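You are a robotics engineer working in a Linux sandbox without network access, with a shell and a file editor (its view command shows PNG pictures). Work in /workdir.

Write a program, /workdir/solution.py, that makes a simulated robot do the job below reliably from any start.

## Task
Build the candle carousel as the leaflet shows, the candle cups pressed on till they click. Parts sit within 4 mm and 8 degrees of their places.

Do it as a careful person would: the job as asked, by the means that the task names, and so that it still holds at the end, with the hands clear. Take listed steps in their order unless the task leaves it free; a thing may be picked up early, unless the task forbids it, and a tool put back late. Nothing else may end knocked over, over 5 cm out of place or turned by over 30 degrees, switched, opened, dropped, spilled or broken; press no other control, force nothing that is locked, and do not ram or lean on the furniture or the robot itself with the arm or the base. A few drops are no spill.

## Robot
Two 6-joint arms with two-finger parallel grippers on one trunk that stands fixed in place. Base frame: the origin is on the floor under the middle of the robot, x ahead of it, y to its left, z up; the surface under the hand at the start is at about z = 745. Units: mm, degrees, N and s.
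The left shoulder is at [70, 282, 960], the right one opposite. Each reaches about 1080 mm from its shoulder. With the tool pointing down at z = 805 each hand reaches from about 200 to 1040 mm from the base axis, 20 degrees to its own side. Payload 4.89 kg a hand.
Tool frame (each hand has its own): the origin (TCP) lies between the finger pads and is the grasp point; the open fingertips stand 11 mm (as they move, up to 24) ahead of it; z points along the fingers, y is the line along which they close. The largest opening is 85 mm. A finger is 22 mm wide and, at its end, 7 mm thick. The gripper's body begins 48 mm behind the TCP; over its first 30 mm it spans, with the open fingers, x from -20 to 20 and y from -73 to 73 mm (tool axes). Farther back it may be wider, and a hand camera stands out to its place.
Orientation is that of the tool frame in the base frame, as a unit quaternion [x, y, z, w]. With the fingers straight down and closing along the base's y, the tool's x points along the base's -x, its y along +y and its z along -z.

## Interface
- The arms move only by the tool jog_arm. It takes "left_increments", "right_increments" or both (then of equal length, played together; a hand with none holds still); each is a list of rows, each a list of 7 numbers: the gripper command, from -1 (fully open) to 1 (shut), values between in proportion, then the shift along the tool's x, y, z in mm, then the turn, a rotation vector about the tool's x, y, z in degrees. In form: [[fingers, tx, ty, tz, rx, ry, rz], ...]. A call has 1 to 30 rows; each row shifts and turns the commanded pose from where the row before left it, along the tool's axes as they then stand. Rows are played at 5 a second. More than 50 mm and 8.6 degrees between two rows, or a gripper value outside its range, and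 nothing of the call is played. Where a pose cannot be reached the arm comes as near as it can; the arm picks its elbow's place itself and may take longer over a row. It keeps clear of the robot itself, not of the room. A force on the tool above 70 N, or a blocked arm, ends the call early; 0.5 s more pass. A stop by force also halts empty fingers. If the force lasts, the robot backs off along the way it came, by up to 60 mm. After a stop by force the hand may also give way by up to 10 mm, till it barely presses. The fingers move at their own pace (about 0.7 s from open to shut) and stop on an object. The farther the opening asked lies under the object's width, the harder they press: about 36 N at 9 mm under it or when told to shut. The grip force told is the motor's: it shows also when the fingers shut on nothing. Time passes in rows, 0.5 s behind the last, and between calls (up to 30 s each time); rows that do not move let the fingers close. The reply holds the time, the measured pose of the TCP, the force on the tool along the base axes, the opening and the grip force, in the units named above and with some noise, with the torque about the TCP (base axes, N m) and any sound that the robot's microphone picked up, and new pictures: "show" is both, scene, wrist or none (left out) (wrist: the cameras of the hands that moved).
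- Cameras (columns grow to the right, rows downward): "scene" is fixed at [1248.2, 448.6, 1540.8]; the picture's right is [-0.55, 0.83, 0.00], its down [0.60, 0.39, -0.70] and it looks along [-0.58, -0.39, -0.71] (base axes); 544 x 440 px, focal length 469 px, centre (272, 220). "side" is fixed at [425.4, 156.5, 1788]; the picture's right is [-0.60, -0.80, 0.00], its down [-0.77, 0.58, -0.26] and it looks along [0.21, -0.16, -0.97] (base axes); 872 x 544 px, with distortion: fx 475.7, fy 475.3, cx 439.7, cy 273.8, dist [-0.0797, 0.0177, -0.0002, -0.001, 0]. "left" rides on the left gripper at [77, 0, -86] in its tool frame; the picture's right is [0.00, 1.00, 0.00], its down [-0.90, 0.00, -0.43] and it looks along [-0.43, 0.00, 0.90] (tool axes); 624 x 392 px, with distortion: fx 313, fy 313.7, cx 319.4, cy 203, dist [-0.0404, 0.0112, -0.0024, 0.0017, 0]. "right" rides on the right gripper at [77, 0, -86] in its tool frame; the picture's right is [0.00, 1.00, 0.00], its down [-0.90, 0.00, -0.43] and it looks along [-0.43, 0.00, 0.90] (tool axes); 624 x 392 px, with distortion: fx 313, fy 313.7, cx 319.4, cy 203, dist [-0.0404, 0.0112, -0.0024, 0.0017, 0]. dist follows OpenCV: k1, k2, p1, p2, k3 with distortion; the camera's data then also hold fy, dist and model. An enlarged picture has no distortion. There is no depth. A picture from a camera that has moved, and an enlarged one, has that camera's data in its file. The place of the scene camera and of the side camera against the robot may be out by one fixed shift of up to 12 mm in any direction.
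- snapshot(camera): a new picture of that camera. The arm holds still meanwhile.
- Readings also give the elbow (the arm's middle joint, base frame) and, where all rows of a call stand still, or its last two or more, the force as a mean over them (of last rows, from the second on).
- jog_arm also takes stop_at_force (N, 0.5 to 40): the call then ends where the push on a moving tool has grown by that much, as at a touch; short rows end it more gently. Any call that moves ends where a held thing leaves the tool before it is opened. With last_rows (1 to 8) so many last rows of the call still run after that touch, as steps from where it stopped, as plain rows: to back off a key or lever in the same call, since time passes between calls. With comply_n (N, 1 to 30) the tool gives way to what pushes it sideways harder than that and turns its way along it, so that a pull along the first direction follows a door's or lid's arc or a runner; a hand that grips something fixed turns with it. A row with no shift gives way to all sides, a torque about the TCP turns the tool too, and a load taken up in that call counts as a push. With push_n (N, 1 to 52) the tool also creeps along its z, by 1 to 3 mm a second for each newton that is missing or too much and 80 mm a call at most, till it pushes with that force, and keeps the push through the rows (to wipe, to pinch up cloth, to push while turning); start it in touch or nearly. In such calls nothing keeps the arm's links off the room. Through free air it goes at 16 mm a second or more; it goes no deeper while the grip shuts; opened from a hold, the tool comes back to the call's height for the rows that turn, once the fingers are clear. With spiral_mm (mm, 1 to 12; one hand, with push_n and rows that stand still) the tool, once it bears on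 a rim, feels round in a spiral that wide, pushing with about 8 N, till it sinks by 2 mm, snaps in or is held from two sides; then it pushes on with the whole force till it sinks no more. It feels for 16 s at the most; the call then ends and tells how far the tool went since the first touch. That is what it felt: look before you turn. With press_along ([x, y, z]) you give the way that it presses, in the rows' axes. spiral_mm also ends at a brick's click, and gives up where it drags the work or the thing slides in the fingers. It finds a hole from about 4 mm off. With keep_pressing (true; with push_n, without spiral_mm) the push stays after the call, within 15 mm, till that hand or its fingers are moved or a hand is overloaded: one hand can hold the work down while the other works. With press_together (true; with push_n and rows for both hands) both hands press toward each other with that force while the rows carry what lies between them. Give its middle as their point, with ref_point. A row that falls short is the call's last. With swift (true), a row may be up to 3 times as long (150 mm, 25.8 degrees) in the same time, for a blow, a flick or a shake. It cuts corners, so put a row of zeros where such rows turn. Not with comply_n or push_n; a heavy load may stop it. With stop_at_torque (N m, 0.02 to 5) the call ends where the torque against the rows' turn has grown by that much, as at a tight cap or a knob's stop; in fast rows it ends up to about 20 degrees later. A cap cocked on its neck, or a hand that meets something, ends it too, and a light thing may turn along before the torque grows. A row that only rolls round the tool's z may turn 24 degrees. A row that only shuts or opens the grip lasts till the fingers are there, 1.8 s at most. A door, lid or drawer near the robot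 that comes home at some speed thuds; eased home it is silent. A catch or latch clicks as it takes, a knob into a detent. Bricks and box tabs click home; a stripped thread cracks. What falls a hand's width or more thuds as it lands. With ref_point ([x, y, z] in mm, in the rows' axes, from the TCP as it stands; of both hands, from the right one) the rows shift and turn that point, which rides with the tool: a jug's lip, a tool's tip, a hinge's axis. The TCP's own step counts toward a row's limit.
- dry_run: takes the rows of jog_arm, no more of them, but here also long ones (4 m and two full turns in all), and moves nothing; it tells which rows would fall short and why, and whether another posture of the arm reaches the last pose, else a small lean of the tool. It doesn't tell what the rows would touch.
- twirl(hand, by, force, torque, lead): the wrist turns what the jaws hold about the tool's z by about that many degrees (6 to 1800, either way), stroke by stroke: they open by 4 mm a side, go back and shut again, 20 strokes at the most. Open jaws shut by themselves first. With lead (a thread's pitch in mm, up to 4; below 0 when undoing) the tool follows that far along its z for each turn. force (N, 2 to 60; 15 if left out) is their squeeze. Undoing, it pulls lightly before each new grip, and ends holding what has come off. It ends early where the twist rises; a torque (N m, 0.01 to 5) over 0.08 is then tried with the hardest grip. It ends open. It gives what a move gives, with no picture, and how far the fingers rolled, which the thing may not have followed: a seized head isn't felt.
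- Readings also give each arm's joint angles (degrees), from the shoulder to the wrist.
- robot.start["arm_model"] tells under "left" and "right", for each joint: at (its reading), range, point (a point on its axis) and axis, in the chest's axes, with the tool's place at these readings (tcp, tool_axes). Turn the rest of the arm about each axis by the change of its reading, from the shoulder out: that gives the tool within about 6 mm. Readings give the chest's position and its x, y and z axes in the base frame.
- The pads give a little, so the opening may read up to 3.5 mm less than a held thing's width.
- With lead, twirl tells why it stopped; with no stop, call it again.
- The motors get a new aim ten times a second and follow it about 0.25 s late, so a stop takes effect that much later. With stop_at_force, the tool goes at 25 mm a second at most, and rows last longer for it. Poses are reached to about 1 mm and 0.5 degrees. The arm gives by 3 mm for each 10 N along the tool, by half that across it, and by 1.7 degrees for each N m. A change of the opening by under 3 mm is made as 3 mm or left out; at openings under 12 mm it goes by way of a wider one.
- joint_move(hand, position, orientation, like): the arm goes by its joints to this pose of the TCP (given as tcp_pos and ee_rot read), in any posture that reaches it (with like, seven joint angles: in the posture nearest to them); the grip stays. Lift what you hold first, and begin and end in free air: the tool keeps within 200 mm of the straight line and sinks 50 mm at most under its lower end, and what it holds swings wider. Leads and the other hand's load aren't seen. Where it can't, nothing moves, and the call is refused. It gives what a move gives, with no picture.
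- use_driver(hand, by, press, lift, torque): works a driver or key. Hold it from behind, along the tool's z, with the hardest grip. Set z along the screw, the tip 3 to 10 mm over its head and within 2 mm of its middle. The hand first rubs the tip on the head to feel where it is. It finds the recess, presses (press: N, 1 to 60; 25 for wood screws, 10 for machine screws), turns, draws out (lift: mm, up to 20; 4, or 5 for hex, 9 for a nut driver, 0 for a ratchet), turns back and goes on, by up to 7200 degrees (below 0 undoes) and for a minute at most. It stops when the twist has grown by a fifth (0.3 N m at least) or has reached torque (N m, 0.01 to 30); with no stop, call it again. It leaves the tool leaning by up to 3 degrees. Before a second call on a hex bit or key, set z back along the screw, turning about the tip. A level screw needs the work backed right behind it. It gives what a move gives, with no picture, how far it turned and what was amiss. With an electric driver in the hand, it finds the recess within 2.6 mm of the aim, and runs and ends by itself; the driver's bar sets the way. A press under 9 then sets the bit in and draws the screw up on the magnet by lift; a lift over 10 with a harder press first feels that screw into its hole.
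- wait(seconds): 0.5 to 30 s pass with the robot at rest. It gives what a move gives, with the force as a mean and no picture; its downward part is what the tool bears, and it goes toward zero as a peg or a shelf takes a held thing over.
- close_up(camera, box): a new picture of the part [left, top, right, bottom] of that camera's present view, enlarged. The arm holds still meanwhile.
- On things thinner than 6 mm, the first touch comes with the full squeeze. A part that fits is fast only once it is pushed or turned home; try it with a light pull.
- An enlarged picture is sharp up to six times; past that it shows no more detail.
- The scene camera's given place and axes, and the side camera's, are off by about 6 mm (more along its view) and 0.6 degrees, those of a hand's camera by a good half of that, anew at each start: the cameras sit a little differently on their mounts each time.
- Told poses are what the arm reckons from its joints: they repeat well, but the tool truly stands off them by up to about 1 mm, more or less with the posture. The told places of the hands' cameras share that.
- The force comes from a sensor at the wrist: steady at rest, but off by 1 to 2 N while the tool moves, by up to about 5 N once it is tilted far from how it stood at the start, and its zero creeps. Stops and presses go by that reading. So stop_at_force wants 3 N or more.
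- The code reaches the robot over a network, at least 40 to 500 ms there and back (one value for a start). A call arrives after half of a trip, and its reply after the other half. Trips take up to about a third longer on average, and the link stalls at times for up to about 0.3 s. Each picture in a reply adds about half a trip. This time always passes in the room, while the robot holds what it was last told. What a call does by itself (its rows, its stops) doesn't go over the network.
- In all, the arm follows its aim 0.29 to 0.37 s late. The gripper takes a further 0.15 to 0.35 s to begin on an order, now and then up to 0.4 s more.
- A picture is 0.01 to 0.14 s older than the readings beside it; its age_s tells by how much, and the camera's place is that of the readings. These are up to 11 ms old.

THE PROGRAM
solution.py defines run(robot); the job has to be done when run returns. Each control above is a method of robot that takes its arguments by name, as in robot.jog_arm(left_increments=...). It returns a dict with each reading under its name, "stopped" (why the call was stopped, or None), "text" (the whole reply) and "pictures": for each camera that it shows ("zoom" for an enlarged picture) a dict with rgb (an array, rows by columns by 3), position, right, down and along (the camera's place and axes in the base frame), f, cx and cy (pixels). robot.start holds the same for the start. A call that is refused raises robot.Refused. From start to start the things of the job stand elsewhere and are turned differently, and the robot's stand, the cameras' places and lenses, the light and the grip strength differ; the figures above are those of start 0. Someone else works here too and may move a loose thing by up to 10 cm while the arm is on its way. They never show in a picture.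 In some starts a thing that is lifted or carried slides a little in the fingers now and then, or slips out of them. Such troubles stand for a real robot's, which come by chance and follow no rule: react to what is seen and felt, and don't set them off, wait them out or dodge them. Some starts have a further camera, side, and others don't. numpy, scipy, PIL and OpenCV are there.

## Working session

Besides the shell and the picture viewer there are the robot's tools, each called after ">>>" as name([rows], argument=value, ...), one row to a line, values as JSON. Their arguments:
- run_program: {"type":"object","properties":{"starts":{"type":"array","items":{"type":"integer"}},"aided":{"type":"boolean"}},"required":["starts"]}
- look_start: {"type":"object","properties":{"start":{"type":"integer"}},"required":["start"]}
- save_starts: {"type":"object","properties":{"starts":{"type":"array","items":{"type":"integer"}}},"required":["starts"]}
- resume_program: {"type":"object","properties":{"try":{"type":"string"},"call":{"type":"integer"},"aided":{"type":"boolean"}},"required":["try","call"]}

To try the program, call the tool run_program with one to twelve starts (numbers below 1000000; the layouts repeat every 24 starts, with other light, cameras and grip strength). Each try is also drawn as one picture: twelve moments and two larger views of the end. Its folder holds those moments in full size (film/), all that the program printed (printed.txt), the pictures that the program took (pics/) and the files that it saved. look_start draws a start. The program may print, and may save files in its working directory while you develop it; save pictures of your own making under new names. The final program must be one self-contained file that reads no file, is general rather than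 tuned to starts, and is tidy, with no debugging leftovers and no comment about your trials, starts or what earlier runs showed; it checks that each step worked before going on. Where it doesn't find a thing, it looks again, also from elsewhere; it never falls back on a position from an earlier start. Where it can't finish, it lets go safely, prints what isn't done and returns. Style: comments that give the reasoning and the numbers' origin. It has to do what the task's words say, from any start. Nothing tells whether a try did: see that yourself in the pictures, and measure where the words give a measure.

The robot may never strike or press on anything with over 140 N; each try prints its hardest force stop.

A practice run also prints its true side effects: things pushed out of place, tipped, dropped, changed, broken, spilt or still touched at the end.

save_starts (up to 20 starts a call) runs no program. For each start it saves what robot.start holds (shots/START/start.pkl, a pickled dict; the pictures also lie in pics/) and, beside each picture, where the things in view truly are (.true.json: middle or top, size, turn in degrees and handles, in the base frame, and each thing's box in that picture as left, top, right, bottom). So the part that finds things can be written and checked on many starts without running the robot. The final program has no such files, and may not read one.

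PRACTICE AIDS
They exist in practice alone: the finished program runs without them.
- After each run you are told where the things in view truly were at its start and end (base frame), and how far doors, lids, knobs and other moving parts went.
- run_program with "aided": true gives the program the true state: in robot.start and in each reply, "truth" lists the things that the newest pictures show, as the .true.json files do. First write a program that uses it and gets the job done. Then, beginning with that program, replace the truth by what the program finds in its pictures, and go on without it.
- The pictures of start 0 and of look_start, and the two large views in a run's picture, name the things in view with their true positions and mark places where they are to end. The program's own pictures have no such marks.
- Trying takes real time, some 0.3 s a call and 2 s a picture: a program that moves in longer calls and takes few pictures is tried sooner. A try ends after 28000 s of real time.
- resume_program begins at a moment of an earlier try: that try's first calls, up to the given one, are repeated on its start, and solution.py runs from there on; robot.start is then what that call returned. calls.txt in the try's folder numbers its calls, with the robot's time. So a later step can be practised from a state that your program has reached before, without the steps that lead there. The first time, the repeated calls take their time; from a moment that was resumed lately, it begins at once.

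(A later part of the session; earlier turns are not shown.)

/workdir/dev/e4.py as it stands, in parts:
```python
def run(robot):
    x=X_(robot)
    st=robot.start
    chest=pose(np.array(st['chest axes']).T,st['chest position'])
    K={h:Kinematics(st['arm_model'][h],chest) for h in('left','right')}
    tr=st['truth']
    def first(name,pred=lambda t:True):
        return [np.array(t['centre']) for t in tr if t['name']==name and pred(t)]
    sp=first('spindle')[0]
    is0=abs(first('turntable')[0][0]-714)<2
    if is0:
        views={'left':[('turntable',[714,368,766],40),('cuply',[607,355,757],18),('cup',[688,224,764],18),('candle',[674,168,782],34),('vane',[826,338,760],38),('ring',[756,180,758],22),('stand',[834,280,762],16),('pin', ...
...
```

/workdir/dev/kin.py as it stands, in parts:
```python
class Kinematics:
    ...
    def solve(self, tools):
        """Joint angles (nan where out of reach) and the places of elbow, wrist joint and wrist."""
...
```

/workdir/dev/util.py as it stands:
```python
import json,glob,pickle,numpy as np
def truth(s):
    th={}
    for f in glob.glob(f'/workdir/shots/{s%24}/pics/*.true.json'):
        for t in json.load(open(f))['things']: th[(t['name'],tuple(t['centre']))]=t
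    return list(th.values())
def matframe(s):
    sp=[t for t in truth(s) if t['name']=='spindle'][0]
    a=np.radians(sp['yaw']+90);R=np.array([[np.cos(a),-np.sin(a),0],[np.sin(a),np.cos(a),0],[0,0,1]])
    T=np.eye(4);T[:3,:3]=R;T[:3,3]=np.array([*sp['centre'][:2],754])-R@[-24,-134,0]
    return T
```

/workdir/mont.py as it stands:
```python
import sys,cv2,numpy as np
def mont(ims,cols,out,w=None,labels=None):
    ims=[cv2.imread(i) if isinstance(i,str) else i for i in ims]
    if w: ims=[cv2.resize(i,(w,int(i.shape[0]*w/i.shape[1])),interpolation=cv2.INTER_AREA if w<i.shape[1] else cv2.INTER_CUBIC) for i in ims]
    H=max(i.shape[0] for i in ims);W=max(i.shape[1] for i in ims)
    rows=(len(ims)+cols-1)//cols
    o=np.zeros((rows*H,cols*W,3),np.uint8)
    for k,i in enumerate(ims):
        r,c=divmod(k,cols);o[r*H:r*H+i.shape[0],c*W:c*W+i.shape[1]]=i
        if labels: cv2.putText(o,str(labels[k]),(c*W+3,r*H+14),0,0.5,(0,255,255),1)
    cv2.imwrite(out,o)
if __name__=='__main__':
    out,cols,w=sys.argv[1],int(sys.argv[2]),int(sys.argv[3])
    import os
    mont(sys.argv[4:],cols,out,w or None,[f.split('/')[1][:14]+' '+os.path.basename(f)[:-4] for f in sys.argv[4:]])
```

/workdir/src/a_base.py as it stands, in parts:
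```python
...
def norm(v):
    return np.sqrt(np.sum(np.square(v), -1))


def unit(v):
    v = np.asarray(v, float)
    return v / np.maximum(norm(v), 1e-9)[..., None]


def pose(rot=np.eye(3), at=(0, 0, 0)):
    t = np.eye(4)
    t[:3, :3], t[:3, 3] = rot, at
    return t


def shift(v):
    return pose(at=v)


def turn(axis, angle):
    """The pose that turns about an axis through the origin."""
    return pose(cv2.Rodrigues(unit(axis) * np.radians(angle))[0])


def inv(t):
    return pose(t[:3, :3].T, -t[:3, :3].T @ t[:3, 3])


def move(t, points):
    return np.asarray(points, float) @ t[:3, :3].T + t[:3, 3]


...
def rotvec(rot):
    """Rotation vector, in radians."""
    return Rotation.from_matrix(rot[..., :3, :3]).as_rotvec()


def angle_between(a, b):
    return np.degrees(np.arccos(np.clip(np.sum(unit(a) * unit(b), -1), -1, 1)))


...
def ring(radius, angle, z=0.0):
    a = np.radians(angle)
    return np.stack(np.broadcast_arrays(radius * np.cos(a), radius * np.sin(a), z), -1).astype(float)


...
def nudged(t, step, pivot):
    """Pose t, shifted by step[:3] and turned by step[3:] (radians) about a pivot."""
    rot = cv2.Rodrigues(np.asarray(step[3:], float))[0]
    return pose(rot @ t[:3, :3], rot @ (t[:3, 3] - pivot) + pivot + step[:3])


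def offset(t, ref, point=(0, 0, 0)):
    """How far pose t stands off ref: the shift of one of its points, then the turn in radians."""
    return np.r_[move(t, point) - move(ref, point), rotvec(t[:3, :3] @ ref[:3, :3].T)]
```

View /workdir/tmp/a.png

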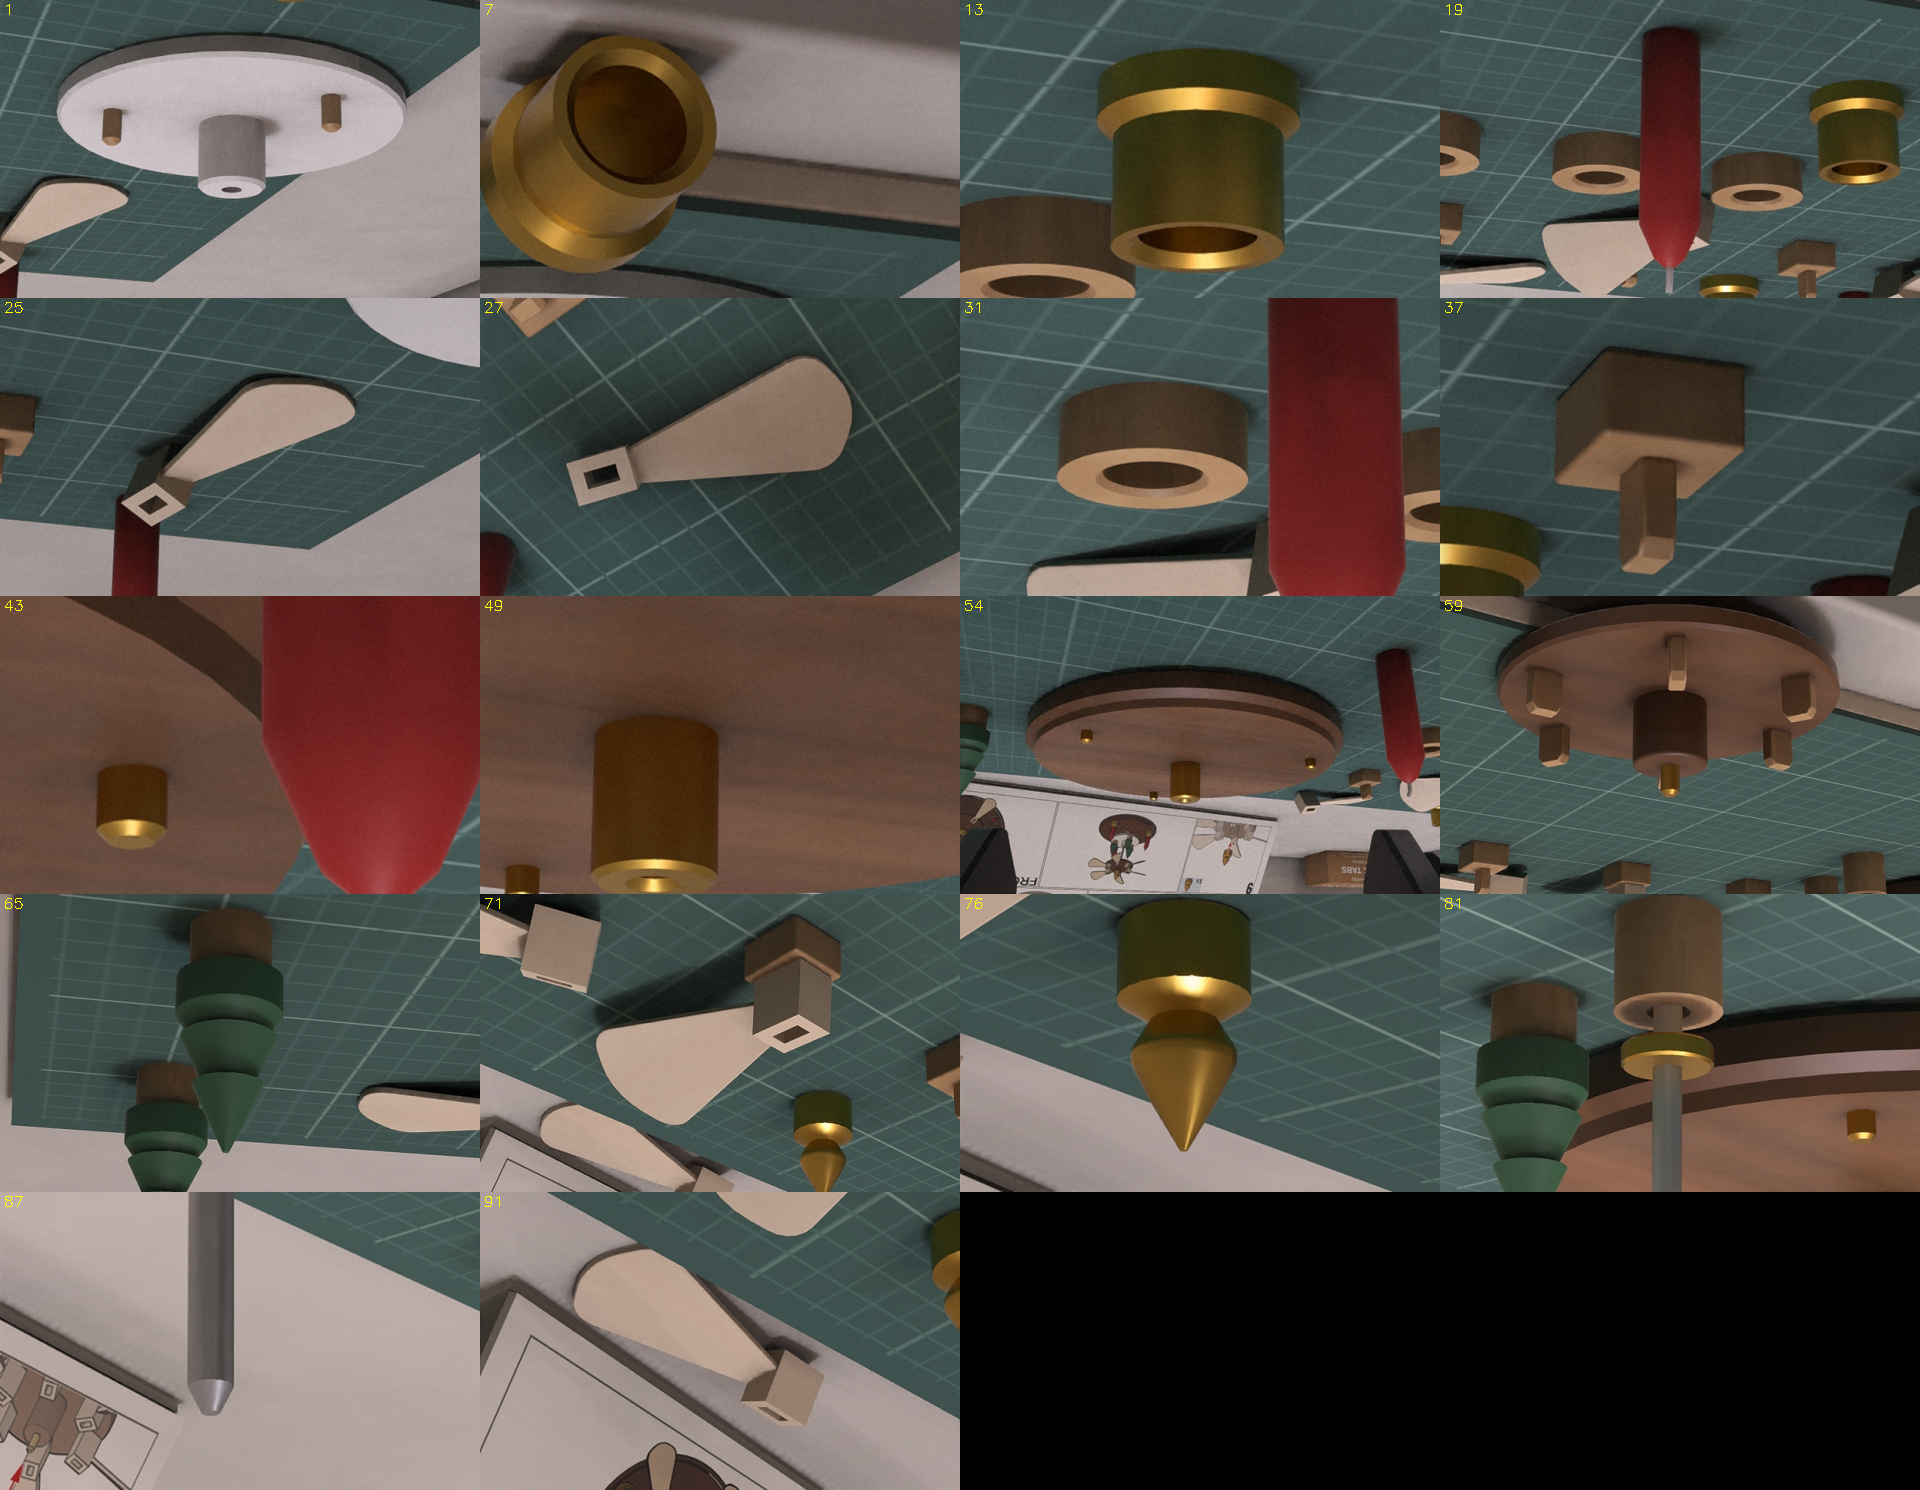

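```bash
cd /workdir && cat > src/b_shapes.py <<'E'


# ---------------------------------------------------------------------------------------------
# Shapes: what is needed of a rigid thing to find it in a picture and to keep clear of it.
# ---------------------------------------------------------------------------------------------

class Shape:
    """A union of convex solids.

    solids: for each, rows (outward normal, distance from the origin).
    edges:  rows (point, tangent, the normals of the two faces that meet there, 1 if it is a crease).
            A curved face has edges with no crease, which show only on the outline.
    skin:   rows (point, normal) spread over the surface, with the name of its colour in paint.
    """

    def __init__(self, solids, edges, skin, paint):
        self.solids, self.edges, self.skin, self.paint = solids, edges, skin, paint
        self.planes = np.vstack(solids)
        self.starts = np.cumsum([0] + [len(s) for s in solids[:-1]])
        self.points = np.vstack([edges[edges[:, 12] > 0, :3], skin[:, :3]])
        self.corners = self.points[ConvexHull(self.points).vertices]
        self.middle = (self.points.min(0) + self.points.max(0)) / 2
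        self.radius = norm(self.corners - self.middle).max()

    def __add__(self, other):
        return Shape(self.solids + other.solids, np.vstack([self.edges, other.edges]),
                     np.vstack([self.skin, other.skin]), np.r_[self.paint, other.paint])

    def placed(self, t):
        rot = t[:3, :3].T
        solids = [np.c_[s[:, :3] @ rot, s[:, 3] + s[:, :3] @ rot @ t[:3, 3]] for s in self.solids]
        e = self.edges
        edges = np.c_[move(t, e[:, :3]), e[:, 3:6] @ rot, e[:, 6:9] @ rot, e[:, 9:12] @ rot, e[:, 12]]
        return Shape(solids, edges, np.c_[move(t, self.skin[:, :3]), self.skin[:, 3:] @ rot], self.paint)

    def distance(self, points):
        """Signed distance from the surface; never too large, a little too small off the corners."""
        heights = self.planes[:, :3] @ points.T - self.planes[:, 3:]
        return np.maximum.reduceat(heights, self.starts).min(0)

    def hides(self, points, eye, grow=-0.3):
        """Which points have this shape between them and the eye.

        The first 2.5 mm of a ray don't count, so the rim of a bore shows although solids have no bores.
        """
        rays = eye - points
        heights = self.planes[:, :3] @ points.T - self.planes[:, 3:] - grow
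        rates = self.planes[:, :3] @ unit(rays).T + 1e-12
        crossing = -heights / rates
        enter = np.maximum.reduceat(np.where(rates < 0, crossing, 2.5), self.starts)
        leave = np.minimum.reduceat(np.where(rates > 0, crossing, norm(rays)), self.starts)
        return (leave > enter).any(0)

    def showing(self, eye):
        """Which edges lie on the outline, and which are creases between two faces turned to the eye."""
        rays = eye - self.edges[:, :3]
        first = np.sum(rays * self.edges[:, 6:9], 1) > 0
        second = np.sum(rays * self.edges[:, 9:12], 1) > 0
        return first != second, first & second & (self.edges[:, 12] > 0)


def along(a, b, step):
    """Points at most a step apart on the line from a to b."""
    n = int(np.ceil(norm(b - a) / step))
    return a + (np.arange(n)[:, None] + 0.5) / n * (b - a)


def edge_rows(points, tangent, first, second, crease):
    return np.c_[np.hstack(np.broadcast_arrays(points, tangent, first, second)), np.full(len(points), crease)]


def lathe(colour, profile, step=1.5):
    """A turned piece. Its profile (radius, height) runs from the bottom, up the outside and in at the top."""
    profile = np.array(profile, float)
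    normals = unit(np.diff(profile, axis=0)[:, ::-1] * [1, -1])
    solids, edges, skin = [], [], []

    def circle(radius, spacing, least):
        n = max(least, int(2 * np.pi * radius / spacing))
        return np.arange(n) * 360 / n

    for a, b, n in zip(profile, profile[1:], normals):
        if b[1] > a[1]:
            sides = ring(n[0], np.arange(0, 360, 15), n[1])
            solids.append(np.vstack([np.c_[sides, np.full(24, n @ a)], [0, 0, -1, -a[1]], [0, 0, 1, b[1]]]))
            az = np.arange(0, 360, 10)
            for r, z in along(a, b, step):
                edges.append(edge_rows(ring(r, az, z), ring(-n[1], az, n[0]),
                                       ring(n[0], az - 5, n[1]), ring(n[0], az + 5, n[1]), 0))
        if b[1] >= a[1]:
            for r, z in along(a, b, 2 * step):
                az = circle(r, 2 * step, 8)
                skin.append(np.c_[ring(r, az, z), ring(n[0], az, n[1])])
    for (r, z), n1, n2 in zip(profile[1:], normals, normals[1:]):
        az = circle(r, step, 16)
        edges.append(edge_rows(ring(r, az, z), ring(1, az + 90), ring(n1[0], az, n1[1]), ring(n2[0], az, n2[1]),
                               angle_between(n1, n2) > 30))
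    skin = np.vstack(skin)
    return Shape(solids, np.vstack(edges), skin, np.full(len(skin), colour))


def hull(colour, points, step=1.5):
    """The convex piece that has these corners."""
    points = np.array(points, float)
    h = ConvexHull(points)
    edges, skin = [], []
    for i, (face, others) in enumerate(zip(h.simplices, h.neighbors)):
        normal = h.equations[i, :3]
        for k, j in enumerate(others):
            bend = angle_between(normal, h.equations[j, :3])
            a, b = points[np.delete(face, k)]
            if j > i and bend > 0.5:
                edges.append(edge_rows(along(a, b, step), unit(b - a), normal, h.equations[j, :3], bend > 30))
        a, b, c = points[face]
        n = int(np.ceil(norm(np.cross(b - a, c - a)) / (8 * step * step)))
        # Steps of these two irrational lengths spread any number of points evenly over a square.
        uv = (0.3 + np.arange(n)[:, None] * [0.7549, 0.5698]) % 1
        uv = np.where(uv.sum(1, keepdims=True) > 1, 1 - uv, uv)
        skin.append(np.c_[a + uv @ [b - a, c - a], np.tile(normal, (n, 1))])
    skin = np.vstack(skin)
    planes = np.unique(np.round(h.equations * [1, 1, 1, -1], 5) + 0.0, axis=0)
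    return Shape([planes], np.vstack(edges), skin, np.full(len(skin), colour))


def corners(xs, ys, zs):
    return list(itertools.product(xs, ys, zs))


def box(colour, xs, ys, zs, step=1.5):
    return hull(colour, corners(xs, ys, zs), step)


def join(shapes):
    return sum(shapes[1:], shapes[0])


def around(shape, radius, count):
    """Copies of a shape, evenly spaced on a circle; the first stands on the x axis."""
    return join([shape.placed(turn(Z, 360 * k / count) @ shift(radius * X)) for k in range(count)])
E
cat > src/d_vision.py <<'E'


# ---------------------------------------------------------------------------------------------
# Pictures, and fitting a shape to the edges in them.
# ---------------------------------------------------------------------------------------------

def sample(image, uv):
    """The image at any array of (column, row) places; zero outside."""
    flat = uv.reshape(-1, 2).astype(np.float32)
    count = len(flat)
    flat = np.vstack([flat, np.zeros((256 - count % 256, 2), np.float32)]).reshape(-1, 256, 2)
    values = cv2.remap(image, flat, None, cv2.INTER_LINEAR)
    return values.reshape(-1, *image.shape[2:])[:count].reshape(*uv.shape[:-1], *image.shape[2:])


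def tones(rgb):
    """Lightness, red against green and blue against green, as logarithms: shade changes only the first."""
    r, g, b = cv2.split(np.log(rgb.astype(np.float32) + 12))
    return cv2.merge([(r + g + b) / 3, r - g, b - g])


class View:
    """An enlarged (so undistorted) picture. The camera's pose has x to the right, y down and z ahead."""

    def __init__(self, picture, mount=np.eye(4), blockers=()):
        axes = np.column_stack([picture["right"], picture["down"], picture["along"]])
        self.told = pose(Rotation.from_matrix(axes).as_matrix(), picture["position"])
        self.camera = self.told @ mount
        self.f, self.centre = picture["f"], np.array([picture["cx"], picture["cy"]])
        self.rgb = picture["rgb"]
        self.size = np.array(self.rgb.shape[1::-1])
        self.blockers = list(blockers)
        self.slopes = {}

    @property
    def eye(self):
        return self.camera[:3, 3]

    def project(self, points):
        q = (points - self.eye) @ self.camera[:3, :3]
        return self.centre + self.f * q[..., :2] / np.maximum(q[..., 2:], 1e-3)

    def rays(self, uv):
        xy = (uv - self.centre) / self.f
        return np.concatenate([xy, np.ones_like(xy[..., :1])], -1) @ self.camera[:3, :3].T

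    def at_height(self, uv, z):
        rays = self.rays(np.asarray(uv, float))
        return self.eye + rays * ((z - self.eye[2]) / rays[..., 2:])

    def scale(self, point):
        """Pixels for each mm at that point."""
        return self.f / max(np.dot(point - self.eye, self.camera[:3, 2]), 1.0)

    def sees(self, points, blockers=()):
        """Which points lie in the picture with nothing known in front of them."""
        uv = self.project(points)
        seen = np.all((uv > 2) & (uv < self.size - 3), 1)
        for shape, t in [*self.blockers, *blockers]:
            rays, middle = unit(points - self.eye), move(t, shape.middle) - self.eye
            near = seen & (norm(np.cross(rays, middle)) < shape.radius + 1)
            if near.any():
                seen[near] = ~shape.hides(move(inv(t), points[near]), move(inv(t), self.eye), 0.5)
        return seen

    def slope(self, level):
        """Gradients by column and by row, at a blur of about 2 ** level pixels.

        Lightness counts for less than hue, which plays down shadows and the mat's grid. A step
        of 1 in a tone gives a peak of about 1 at every level.
        """
        if level not in self.slopes:
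            image = self.rgb.astype(np.float32)
            for _ in range(level):
                image = cv2.pyrDown(image)
            image = tones(cv2.GaussianBlur(image, (0, 0), 1.0)) * np.float32([0.8, 1.2, 1.2])
            self.slopes[level] = [cv2.Sobel(image, -1, dx, 1 - dx, scale=0.42) for dx in (1, 0)]
        return self.slopes[level]

    def edge_strength(self, uv, normals, level):
        """From 0 to 1: how clear an edge runs across these normals at these places."""
        gx, gy = (sample(g, uv / 2 ** level) for g in self.slope(level))
        nx, ny = normals[..., :1], normals[..., 1:]
        strength = np.maximum(norm(gx * nx + gy * ny) - 1.2 * norm(gy * nx - gx * ny), 0)
        return strength / (strength + 0.1)


def visible_edges(shape, t, view, blockers=(), most=400):
    """The edge rows of a shape at pose t that a view shows, and a weight for each."""
    eye = move(inv(t), view.eye)
    outline, crease = shape.showing(eye)
    index = np.flatnonzero(outline | crease)
    index = index[view.sees(move(t, shape.edges[index, :3]), blockers)]
    index = index[::len(index) // (2 * most) + 1]
    index = index[~shape.hides(shape.edges[index, :3], eye)]
    return shape.edges[index], np.where(outline[index], 1.0, 0.5)


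def match_edges(edges, t, view, reach):
    """Looks up to `reach` mm to both sides of each edge for the nearest clear edge in the picture.

    Gives the points, the direction in space in which each was looked for, how far off the edge
    was found (mm) and how clear it is (0 to 1).
    """
    points, tangents = move(t, edges[:, :3]), edges[:, 3:6] @ t[:3, :3].T
    across = unit(np.cross(points - view.eye, tangents))
    uv = view.project(points)
    run = unit(view.project(points + 0.1 * tangents) - uv)
    normals = run[:, ::-1] * [1, -1]
    rate = np.sum((view.project(points + across) - uv) * normals, 1)
    normals, rate = normals * np.sign(rate)[:, None], np.abs(rate) + 1e-6
    span = max(reach * np.median(rate), 3.0)
    level = int(np.clip(np.log2(span / 6), 0, 3))
    steps = np.linspace(-span, span, 25)
    strength = view.edge_strength(uv[:, None] + steps[:, None] * normals[:, None], normals[:, None], level)
    before, here, after = strength[:, :-2], strength[:, 1:-1], strength[:, 2:]
    merit = np.where((here >= before) & (here > after), here, 0) * np.exp(-2 * (steps[1:-1] / span) ** 2)
    rows, best = np.arange(len(uv)), merit.argmax(1)
    a, b, c = before[rows, best], here[rows, best], after[rows, best]
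    found = steps[best + 1] + span / 12 * np.clip(0.5 * (c - a) / np.maximum(2 * b - a - c, 1e-6), -0.5, 0.5)
    return points, across, found / rate, np.where(merit[rows, best] > 0, b, 0)


def edge_terms(edges, weights, t, view, reach, pivot):
    """One view's normal equations for a shift of the shape and a turn about the pivot.

    The errors of neighbouring edge points go together, so a view counts as 25 separate
    measurements at most, each good to 0.15 mm or 0.7 pixels, or less in the coarse rounds.
    """
    if len(edges) < 6:
        return np.zeros((6, 6)), np.zeros(6)
    points, across, miss, clear = match_edges(edges, t, view, reach)
    noise = max(0.15, 0.7 / view.scale(pivot))
    w = weights * clear ** 2 / (1 + (miss / max(reach / 3, noise)) ** 2)
    w *= min(25 / weights.sum(), 0.3) / max(noise, reach / 8) ** 2
    rows = np.c_[across, np.cross(points - pivot, across)]
    return rows.T @ (rows * w[:, None]), rows.T @ (w * miss)


def belief(shifts, turns, axes=np.eye(4)):
    """The information matrix of a pose that is known to so many mm along, and degrees about, some axes."""
    rot = np.kron(np.eye(2), axes[:3, :3])
    spread = np.r_[np.broadcast_to(shifts, 3), np.radians(np.broadcast_to(turns, 3))]
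    return rot @ np.diag(spread ** -2.0) @ rot.T


def fit(shape, guess, views, prior, reach=3.0, blockers=(), pivot=None, start=None):
    """The pose that lays a shape's edges on those in the views; prior tells how sure the guess is."""
    pivot = shape.middle if pivot is None else pivot
    t = guess if start is None else start
    while True:
        showing = [visible_edges(shape, t, view, blockers) for view in views]
        for _ in range(3):
            point = move(t, pivot)
            info, pull = prior.copy(), prior @ offset(guess, t, pivot)
            for view, (edges, weights) in zip(views, showing):
                h, g = edge_terms(edges, weights, t, view, reach, point)
                info, pull = info + h, pull + g
            t = nudged(t, np.linalg.solve(info, pull), point)
        if reach < 0.7:
            return t
        reach *= 0.6


def support(shape, t, views, blockers=(), slack=0.5):
    """From 0 to 1: how much of a shape's visible edges the views confirm, to within `slack` mm."""
    total = confirmed = 0.0
    for view in views:
        edges, weights = visible_edges(shape, t, view, blockers)
        if len(edges) >= 6:
            within = max(slack, 1.2 / view.scale(move(t, shape.middle)))
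            _, _, miss, clear = match_edges(edges, t, view, 2 * within)
            confirmed += np.sum(weights * np.minimum(clear / 0.6, 1) * np.exp(-(miss / within) ** 4))
            total += weights.sum()
    return confirmed / max(total, 10.0)
E
cat > dev/lib.py <<'E'
import sys,os,pickle,glob,time
sys.path.insert(0,'/workdir');sys.path.insert(0,'/workdir/dev')
for _f in sorted(glob.glob('/workdir/src/*.py')):
    exec(compile(open(_f).read(),_f,'exec'),globals())
from mont import mont
from util import truth,matframe
np.set_printoptions(precision=2,suppress=True,linewidth=170)
def overlay(view,items,crop=None,blockers=(),k=1,gamma=0.7):
    im=(255*(view.rgb[...,::-1]/255.)**gamma).astype(np.uint8)
    if k!=1: im=cv2.resize(im,None,fx=k,fy=k,interpolation=cv2.INTER_CUBIC)
    im=np.ascontiguousarray(im)
    for shape,t in items:
        e,w=visible_edges(shape,t,view,blockers,2000)
        if not len(e): continue
        a=view.project(move(t,e[:,:3]-0.3*e[:,3:6]));b=view.project(move(t,e[:,:3]+0.3*e[:,3:6]))
        for p,q,ww in zip(a,b,w):
            cv2.line(im,tuple((((p+.5)*k-.5)*16).astype(int).tolist()),tuple((((q+.5)*k-.5)*16).astype(int).tolist()),(0,255,255) if ww==1 else (255,0,255),1,cv2.LINE_AA,4)
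    return im
E
cat > dev/geo.py <<'E'
from lib import *
L=pickle.load(open('/workdir/runs/008_start48/log.pkl','rb'))
def mk_base(r1=96,z1=9,z2=12,r2=93,r3=91,z3=17.5,rb=9,zb=39,rp=72,pr=3,ph=23.5,pc=1,bh=4.2):
    return join([lathe('wood',[(0,0),(r1,0),(r1,z1),(r2,z2),(r3,z2),(r3,z3),(0,z3)],3),lathe('brass',[(0,z3),(rb,z3),(rb,zb),(bh,zb),(2.8,zb-1.4),(2.8,z3)]),
      around(lathe('brass',[(0,z3),(pr,z3),(pr,ph-pc),(pr-pc,ph),(0,ph)]),rp,3)])
if __name__=='__main__':
    B=mk_base();t=shift([810,-10,754])
    ims=[]
    for i in (53,54,55,56,57,49):
        v=View(L[i]['pic']);t0=time.time()
        tt=fit(B,t,[v],belief(5,2),5);print(i,tt[:3,3],np.degrees(rotvec(tt)),support(B,tt,[v]),time.time()-t0)
        ims.append(overlay(v,[(B,tt)]))
    mont(ims,3,'/workdir/tmp/a.png')
E
cd dev && python3 geo.py
```

```text
53 [812.14 -16.55 752.09] [0.2  0.25 0.27] 0.46871509814411183 0.06612324714660645
54 [818.78  -9.73 750.95] [-0.04  0.83 -0.16] 0.5477223191196551 0.03440499305725098
55 [811.89 -13.38 749.72] [ 0.02 -0.42 -0.04] 0.46231413024648726 0.03424191474914551
56 [814.88  -8.72 745.48] [-0.55  0.52  0.04] 0.6121705552440514 0.035178184509277344
57 [808.59 -13.84 749.06] [0.62 0.07 0.59] 0.6423463254639141 0.030338525772094727
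49 [815.31 -11.04 751.99] [-0.94 -0.52 -0.68] 0.8727864730250886 0.022834300994873047
```

View /workdir/tmp/a.png

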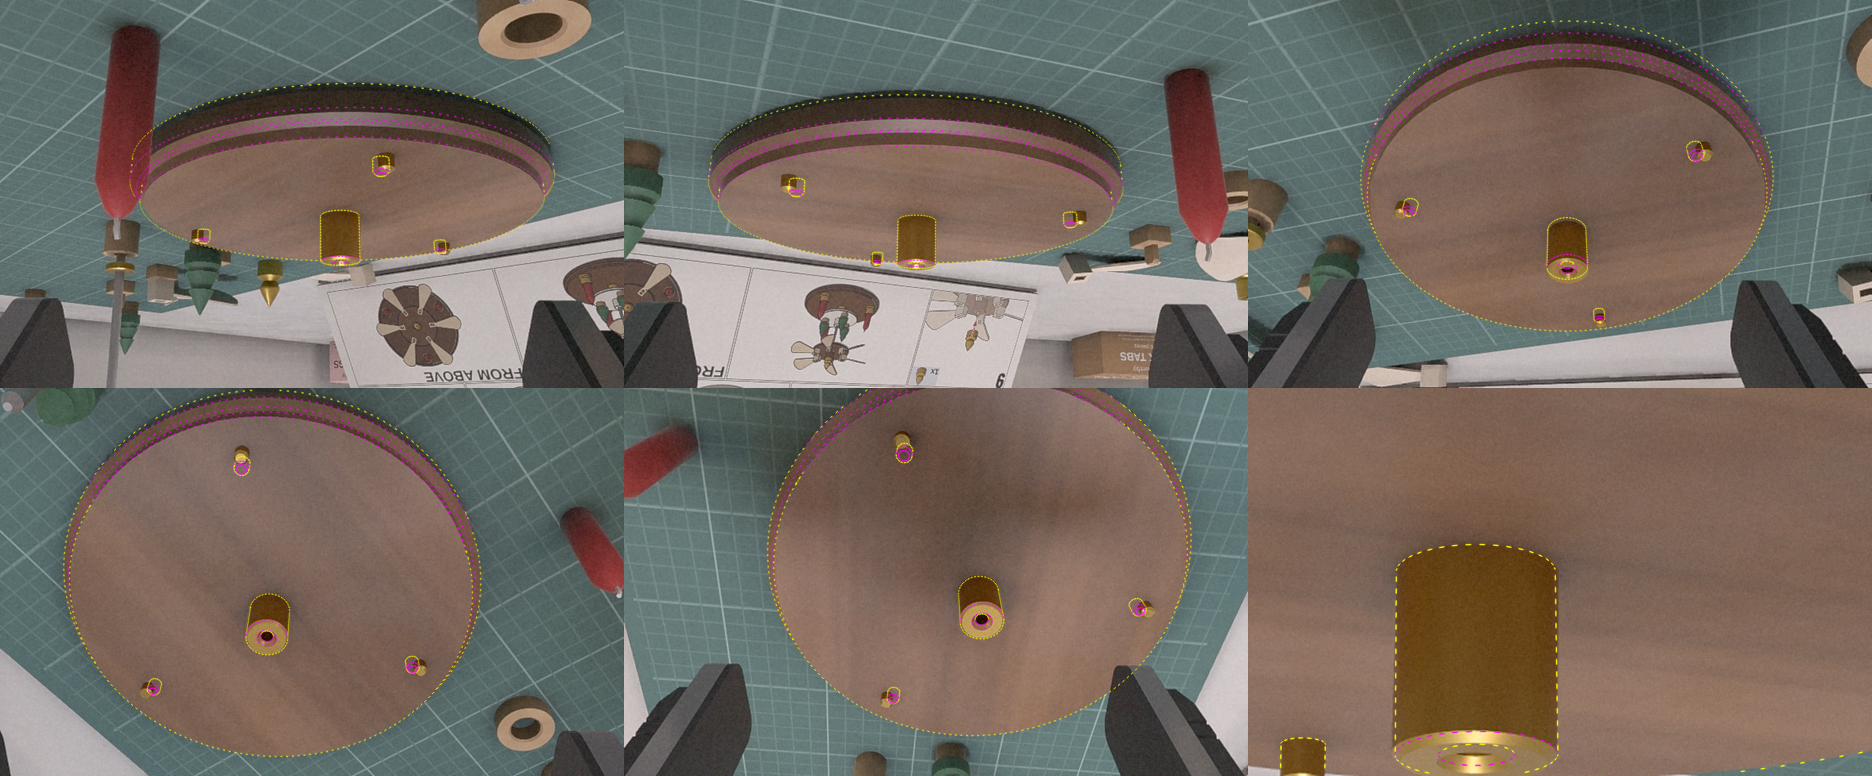

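```bash
cd /workdir && cat > dev/bundle.py <<'E'
from lib import *
import inspect
class Obj:
    def __init__(s,mk,t,views,free=None,prior=(5,(0.5,0.5,10)),share=None):
        s.mk=mk;s.t=t;s.t0=t.copy();s.views=views;s.prior=prior
        s.P=share.P if share else {k:float(p.default) for k,p in inspect.signature(mk).parameters.items()}
        s.free=list(s.P) if free is None else free
def bundle(objs,mounts,reaches,fixmount=False,geo=True,gs=1.0):
    # views: (key, View) ; mounts[key] 4x4
    keys=sorted(mounts);offs={}
    for reach in reaches:
        idx={};n=0
        def slot(k,m):
            nonlocal n
            if k not in idx: idx[k]=np.arange(n,n+m);n+=m
            return idx[k]
        blocks=[];pri=[]
        for k in keys: pri.append((slot(('m',k),6),belief(1e-3,1e-3) if fixmount else belief(10,2),np.zeros(6)))
        for oi,o in enumerate(objs):
            S=o.mk(**o.P);D=[]
            fr=o.free if geo else []
            for p in fr:
                for eps in(1e-3,-1e-3):
                    S2=o.mk(**{**o.P,p:o.P[p]+eps})
                    if S2.edges.shape==S.edges.shape and np.abs(S2.edges[:,:3]-S.edges[:,:3]).max()<0.1:break
                else: S2=S
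                D.append((S2.edges[:,:3]-S.edges[:,:3])/eps)
                if (id(o.P),p) not in idx: pri.append((slot((id(o.P),p),1),np.eye(1)/gs**2,np.zeros(1)))
            c=move(o.t,S.middle);pr=belief(*o.prior);pri.append((slot(('o',oi),6),pr,pr@offset(o.t0,o.t,S.middle)))
            for k,v in o.views:
                off=offs.setdefault(id(v),np.zeros(3));v.camera=shift(off)@v.told@mounts[k]
                if ('v',id(v)) not in idx: pri.append((slot(('v',id(v)),3),np.eye(3)/0.25**2,-off/0.25**2))
                eye=move(inv(o.t),v.eye);ol,cr=S.showing(eye);ii=np.flatnonzero(ol|cr);ii=ii[v.sees(move(o.t,S.edges[ii,:3]))];ii=ii[~S.hides(S.edges[ii,:3],eye)]
                if len(ii)<6: continue
                pts,ac,miss,cl=match_edges(S.edges[ii],o.t,v,reach)
                noise=max(0.1,0.7/v.scale(c));w=np.where(ol[ii],1,.5)*cl**2/(1+(miss/max(reach/3,noise))**2)/max(noise,reach/8)**2
                R=v.camera[:3,:3]
                J=np.c_[ac,np.cross(pts-c,ac),-ac@R,-np.cross(pts-v.eye,ac)@R,-ac]
                cols=np.r_[idx[('o',oi)],idx[('m',k)],idx[('v',id(v))]]
                if fr:
                    J=np.c_[J,np.stack([np.sum(d[ii]@o.t[:3,:3].T*ac,1) for d in D],1)];cols=np.r_[cols,[idx[(id(o.P),p)][0] for p in fr]]
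                blocks.append((cols,J.T@(J*w[:,None]),J.T@(w*miss)))
        H=np.zeros((n,n));g=np.zeros(n)
        for cols,h,gg in blocks+pri: H[np.ix_(cols,cols)]+=h;g[cols]+=gg
        x=np.linalg.solve(H,g);done=set()
        for k in keys: d=x[idx[('m',k)]];mounts[k]=mounts[k]@pose(cv2.Rodrigues(d[3:])[0],d[:3])
        for oi,o in enumerate(objs):
            o.t=nudged(o.t,x[idx[('o',oi)]],move(o.t,o.mk(**o.P).middle))
            for p in (o.free if geo else []):
                if (id(o.P),p) not in done: o.P[p]+=float(np.clip(x[idx[(id(o.P),p)]][0],-1,1));done.add((id(o.P),p))
            for k,v in o.views:
                if ('v',id(v)) in idx and id(v) not in done: offs[id(v)]=offs[id(v)]+x[idx[('v',id(v))]];done.add(id(v))
    for o in objs:
        for k,v in o.views: v.camera=shift(offs[id(v)])@v.told@mounts[k]
    return offs
def report(objs,mounts,offs):
    for k,m in mounts.items(): print('mount',k,m[:3,3],np.degrees(rotvec(m)))
    for o in objs:
        S=o.mk(**o.P);print(o.mk.__name__,o.t[:3,3],np.degrees(rotvec(o.t)),'sup %.2f'%support(S,o.t,[v for _,v in o.views]),'offs %.2f'%np.sqrt(np.mean([offs[id(v)]**2 for _,v in o.views])))
        print('   ',','.join(f'{k}={v:.2f}' for k,v in o.P.items()))
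def show(objs,out='/workdir/tmp/a.png',pick=(0,1,3),cols=3,w=None):
    ims=[]
    for o in objs:
        for i in pick:
            if i<len(o.views): ims.append(overlay(o.views[i][1],[(o.mk(**o.P),o.t)]))
    mont(ims,cols,out,w)
E
cat > dev/geo.py <<'E'
from bundle import *
L=pickle.load(open('/workdir/runs/008_start48/log.pkl','rb'))
VV={i:(L[i]['hand'],View(L[i]['pic'])) for i in range(len(L))}
def V(a,b): return [VV[i] for i in range(a,b+1)]
def base(r1=95,z1=10,z2=12,r2=93,r3=90,z3=16,rb=8.8,zb=38,rp=75,pr=3,ph=22,pc=1,bh=4.2):
    return join([lathe('wood',[(0,0),(r1,0),(r1,z1),(r2,z2),(r3,z2),(r3,z3),(0,z3)],3),lathe('brass',[(0,z3),(rb,z3),(rb,zb),(bh,zb),(2.8,zb-1.4),(2.8,z3)]),
      around(lathe('brass',[(0,z3),(pr,z3),(pr,ph-pc),(pr-pc,ph),(0,ph)]),rp,3)])
def cup(r1=12,z1=5,r2=10.2,z2=7,h=22,r3=8.5,r4=7.2,z4=20.7):
    return lathe('brass',[(0,0),(r1,0),(r1,z1),(r2,z2),(r2,h),(r3,h),(r4,z4),(r4,9),(0,9)])
def candle(r=6.75,z1=46,r2=2.5,h=56,rw=.6,hw=62):
    return lathe('red',[(0,0),(r,0),(r,z1),(r2,h),(0,h)])+lathe('white',[(0,h),(rw,h),(rw,hw),(0,hw)])
def table(r=47,z1=4,c=1,rb=9,h=24,cb=1,bore=2.8,rp=34,pr=2.5,ph=15,pc=1):
    return lathe('white',[(0,0),(r,0),(r,z1),(r-c,z1+c),(rb,z1+c),(rb,h-cb),(rb-cb,h),(bore,h),(bore,0)],2)+around(lathe('wood',[(0,z1+c),(pr,z1+c),(pr,ph-pc),(pr-pc,ph),(0,ph)]),rp,3)
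def ring_(r=14.5,h=10,r2=8.5,r3=7.3):
    return lathe('wood',[(0,0),(r,0),(r,h),(r2,h),(r3,h-1.2),(r3,0)])
def stand(a=8,h=9,l=4.2,w=2,t=21,c=1):
    return box('wood',(-a,a),(-a,a),(0,h))+hull('wood',corners((-l,l),(-w,w),(h,t-c))+corners((c-l,l-c),(c-w,w-c),[t]))
M={'left':np.eye(4)}
O=[Obj(base,shift([810,-10,754]),V(42,57),prior=(3,(.3,.3,2))),Obj(cup,shift([688,224,754]),V(12,17)),Obj(candle,shift([674,168,754]),V(18,23)),
   Obj(table,shift([714,368,754]),V(0,5)),Obj(ring_,shift([756,180,754]),V(30,35)),Obj(stand,shift([834,280,754]),V(36,41))]
if __name__=='__main__':
    t0=time.time()
    bundle(O,M,[6,6,6,4,4,3,3,2,2],geo=False)
    offs=bundle(O,M,[2,2,1.5,1.5,1,1,1,.7,.7,.5,.5,.5])
    report(O,M,offs);print(time.time()-t0)
    show(O[:1],pick=(0,1,3,6,7,9,11,13,14),out='/workdir/tmp/a.png',w=520);show(O[1:],out='/workdir/tmp/b.png',pick=(0,1,3,4),cols=4,w=480)
E
cd dev && python3 geo.py
```

```text
mount left [ 1.73  0.05 -0.57] [-0.2   0.04 -0.26]
base [809.67 -10.48 754.87] [-0.12  0.11 -0.02] sup 0.80 offs 0.20
    r1=93.05,z1=10.29,z2=12.28,r2=92.44,r3=88.05,z3=17.95,rb=8.93,zb=38.70,rp=74.06,pr=2.92,ph=22.77,pc=-0.02,bh=3.49
cup [692.9  226.71 754.78] [ -0.1   -0.09 -15.01] sup 0.98 offs 0.19
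    r1=12.48,z1=4.86,r2=10.52,z2=7.07,h=20.96,r3=8.72,r4=7.25,z4=19.32
candle [673.79 167.56 755.68] [ -0.12   0.02 -19.71] sup 0.88 offs 0.22
    r=6.91,z1=45.19,r2=2.46,h=55.22,rw=0.88,hw=61.02
table [713.91 367.6  755.71] [-0.22 -0.19 11.06] sup 0.67 offs 0.16
    r=46.98,z1=4.03,c=0.00,rb=8.99,h=22.99,cb=0.99,bore=2.57,rp=32.72,pr=2.17,ph=14.72,pc=0.63
ring_ [758.68 179.83 753.1 ] [ 1.24  0.31 11.87] sup 0.40 offs 0.39
    r=14.74,h=10.22,r2=8.14,r3=8.06
stand [834.16 279.59 755.01] [-0.26  0.87 -0.15] sup 0.76 offs 0.16
    a=8.02,h=9.47,l=3.29,w=1.99,t=20.64,c=-0.07
11.72884225845337
```

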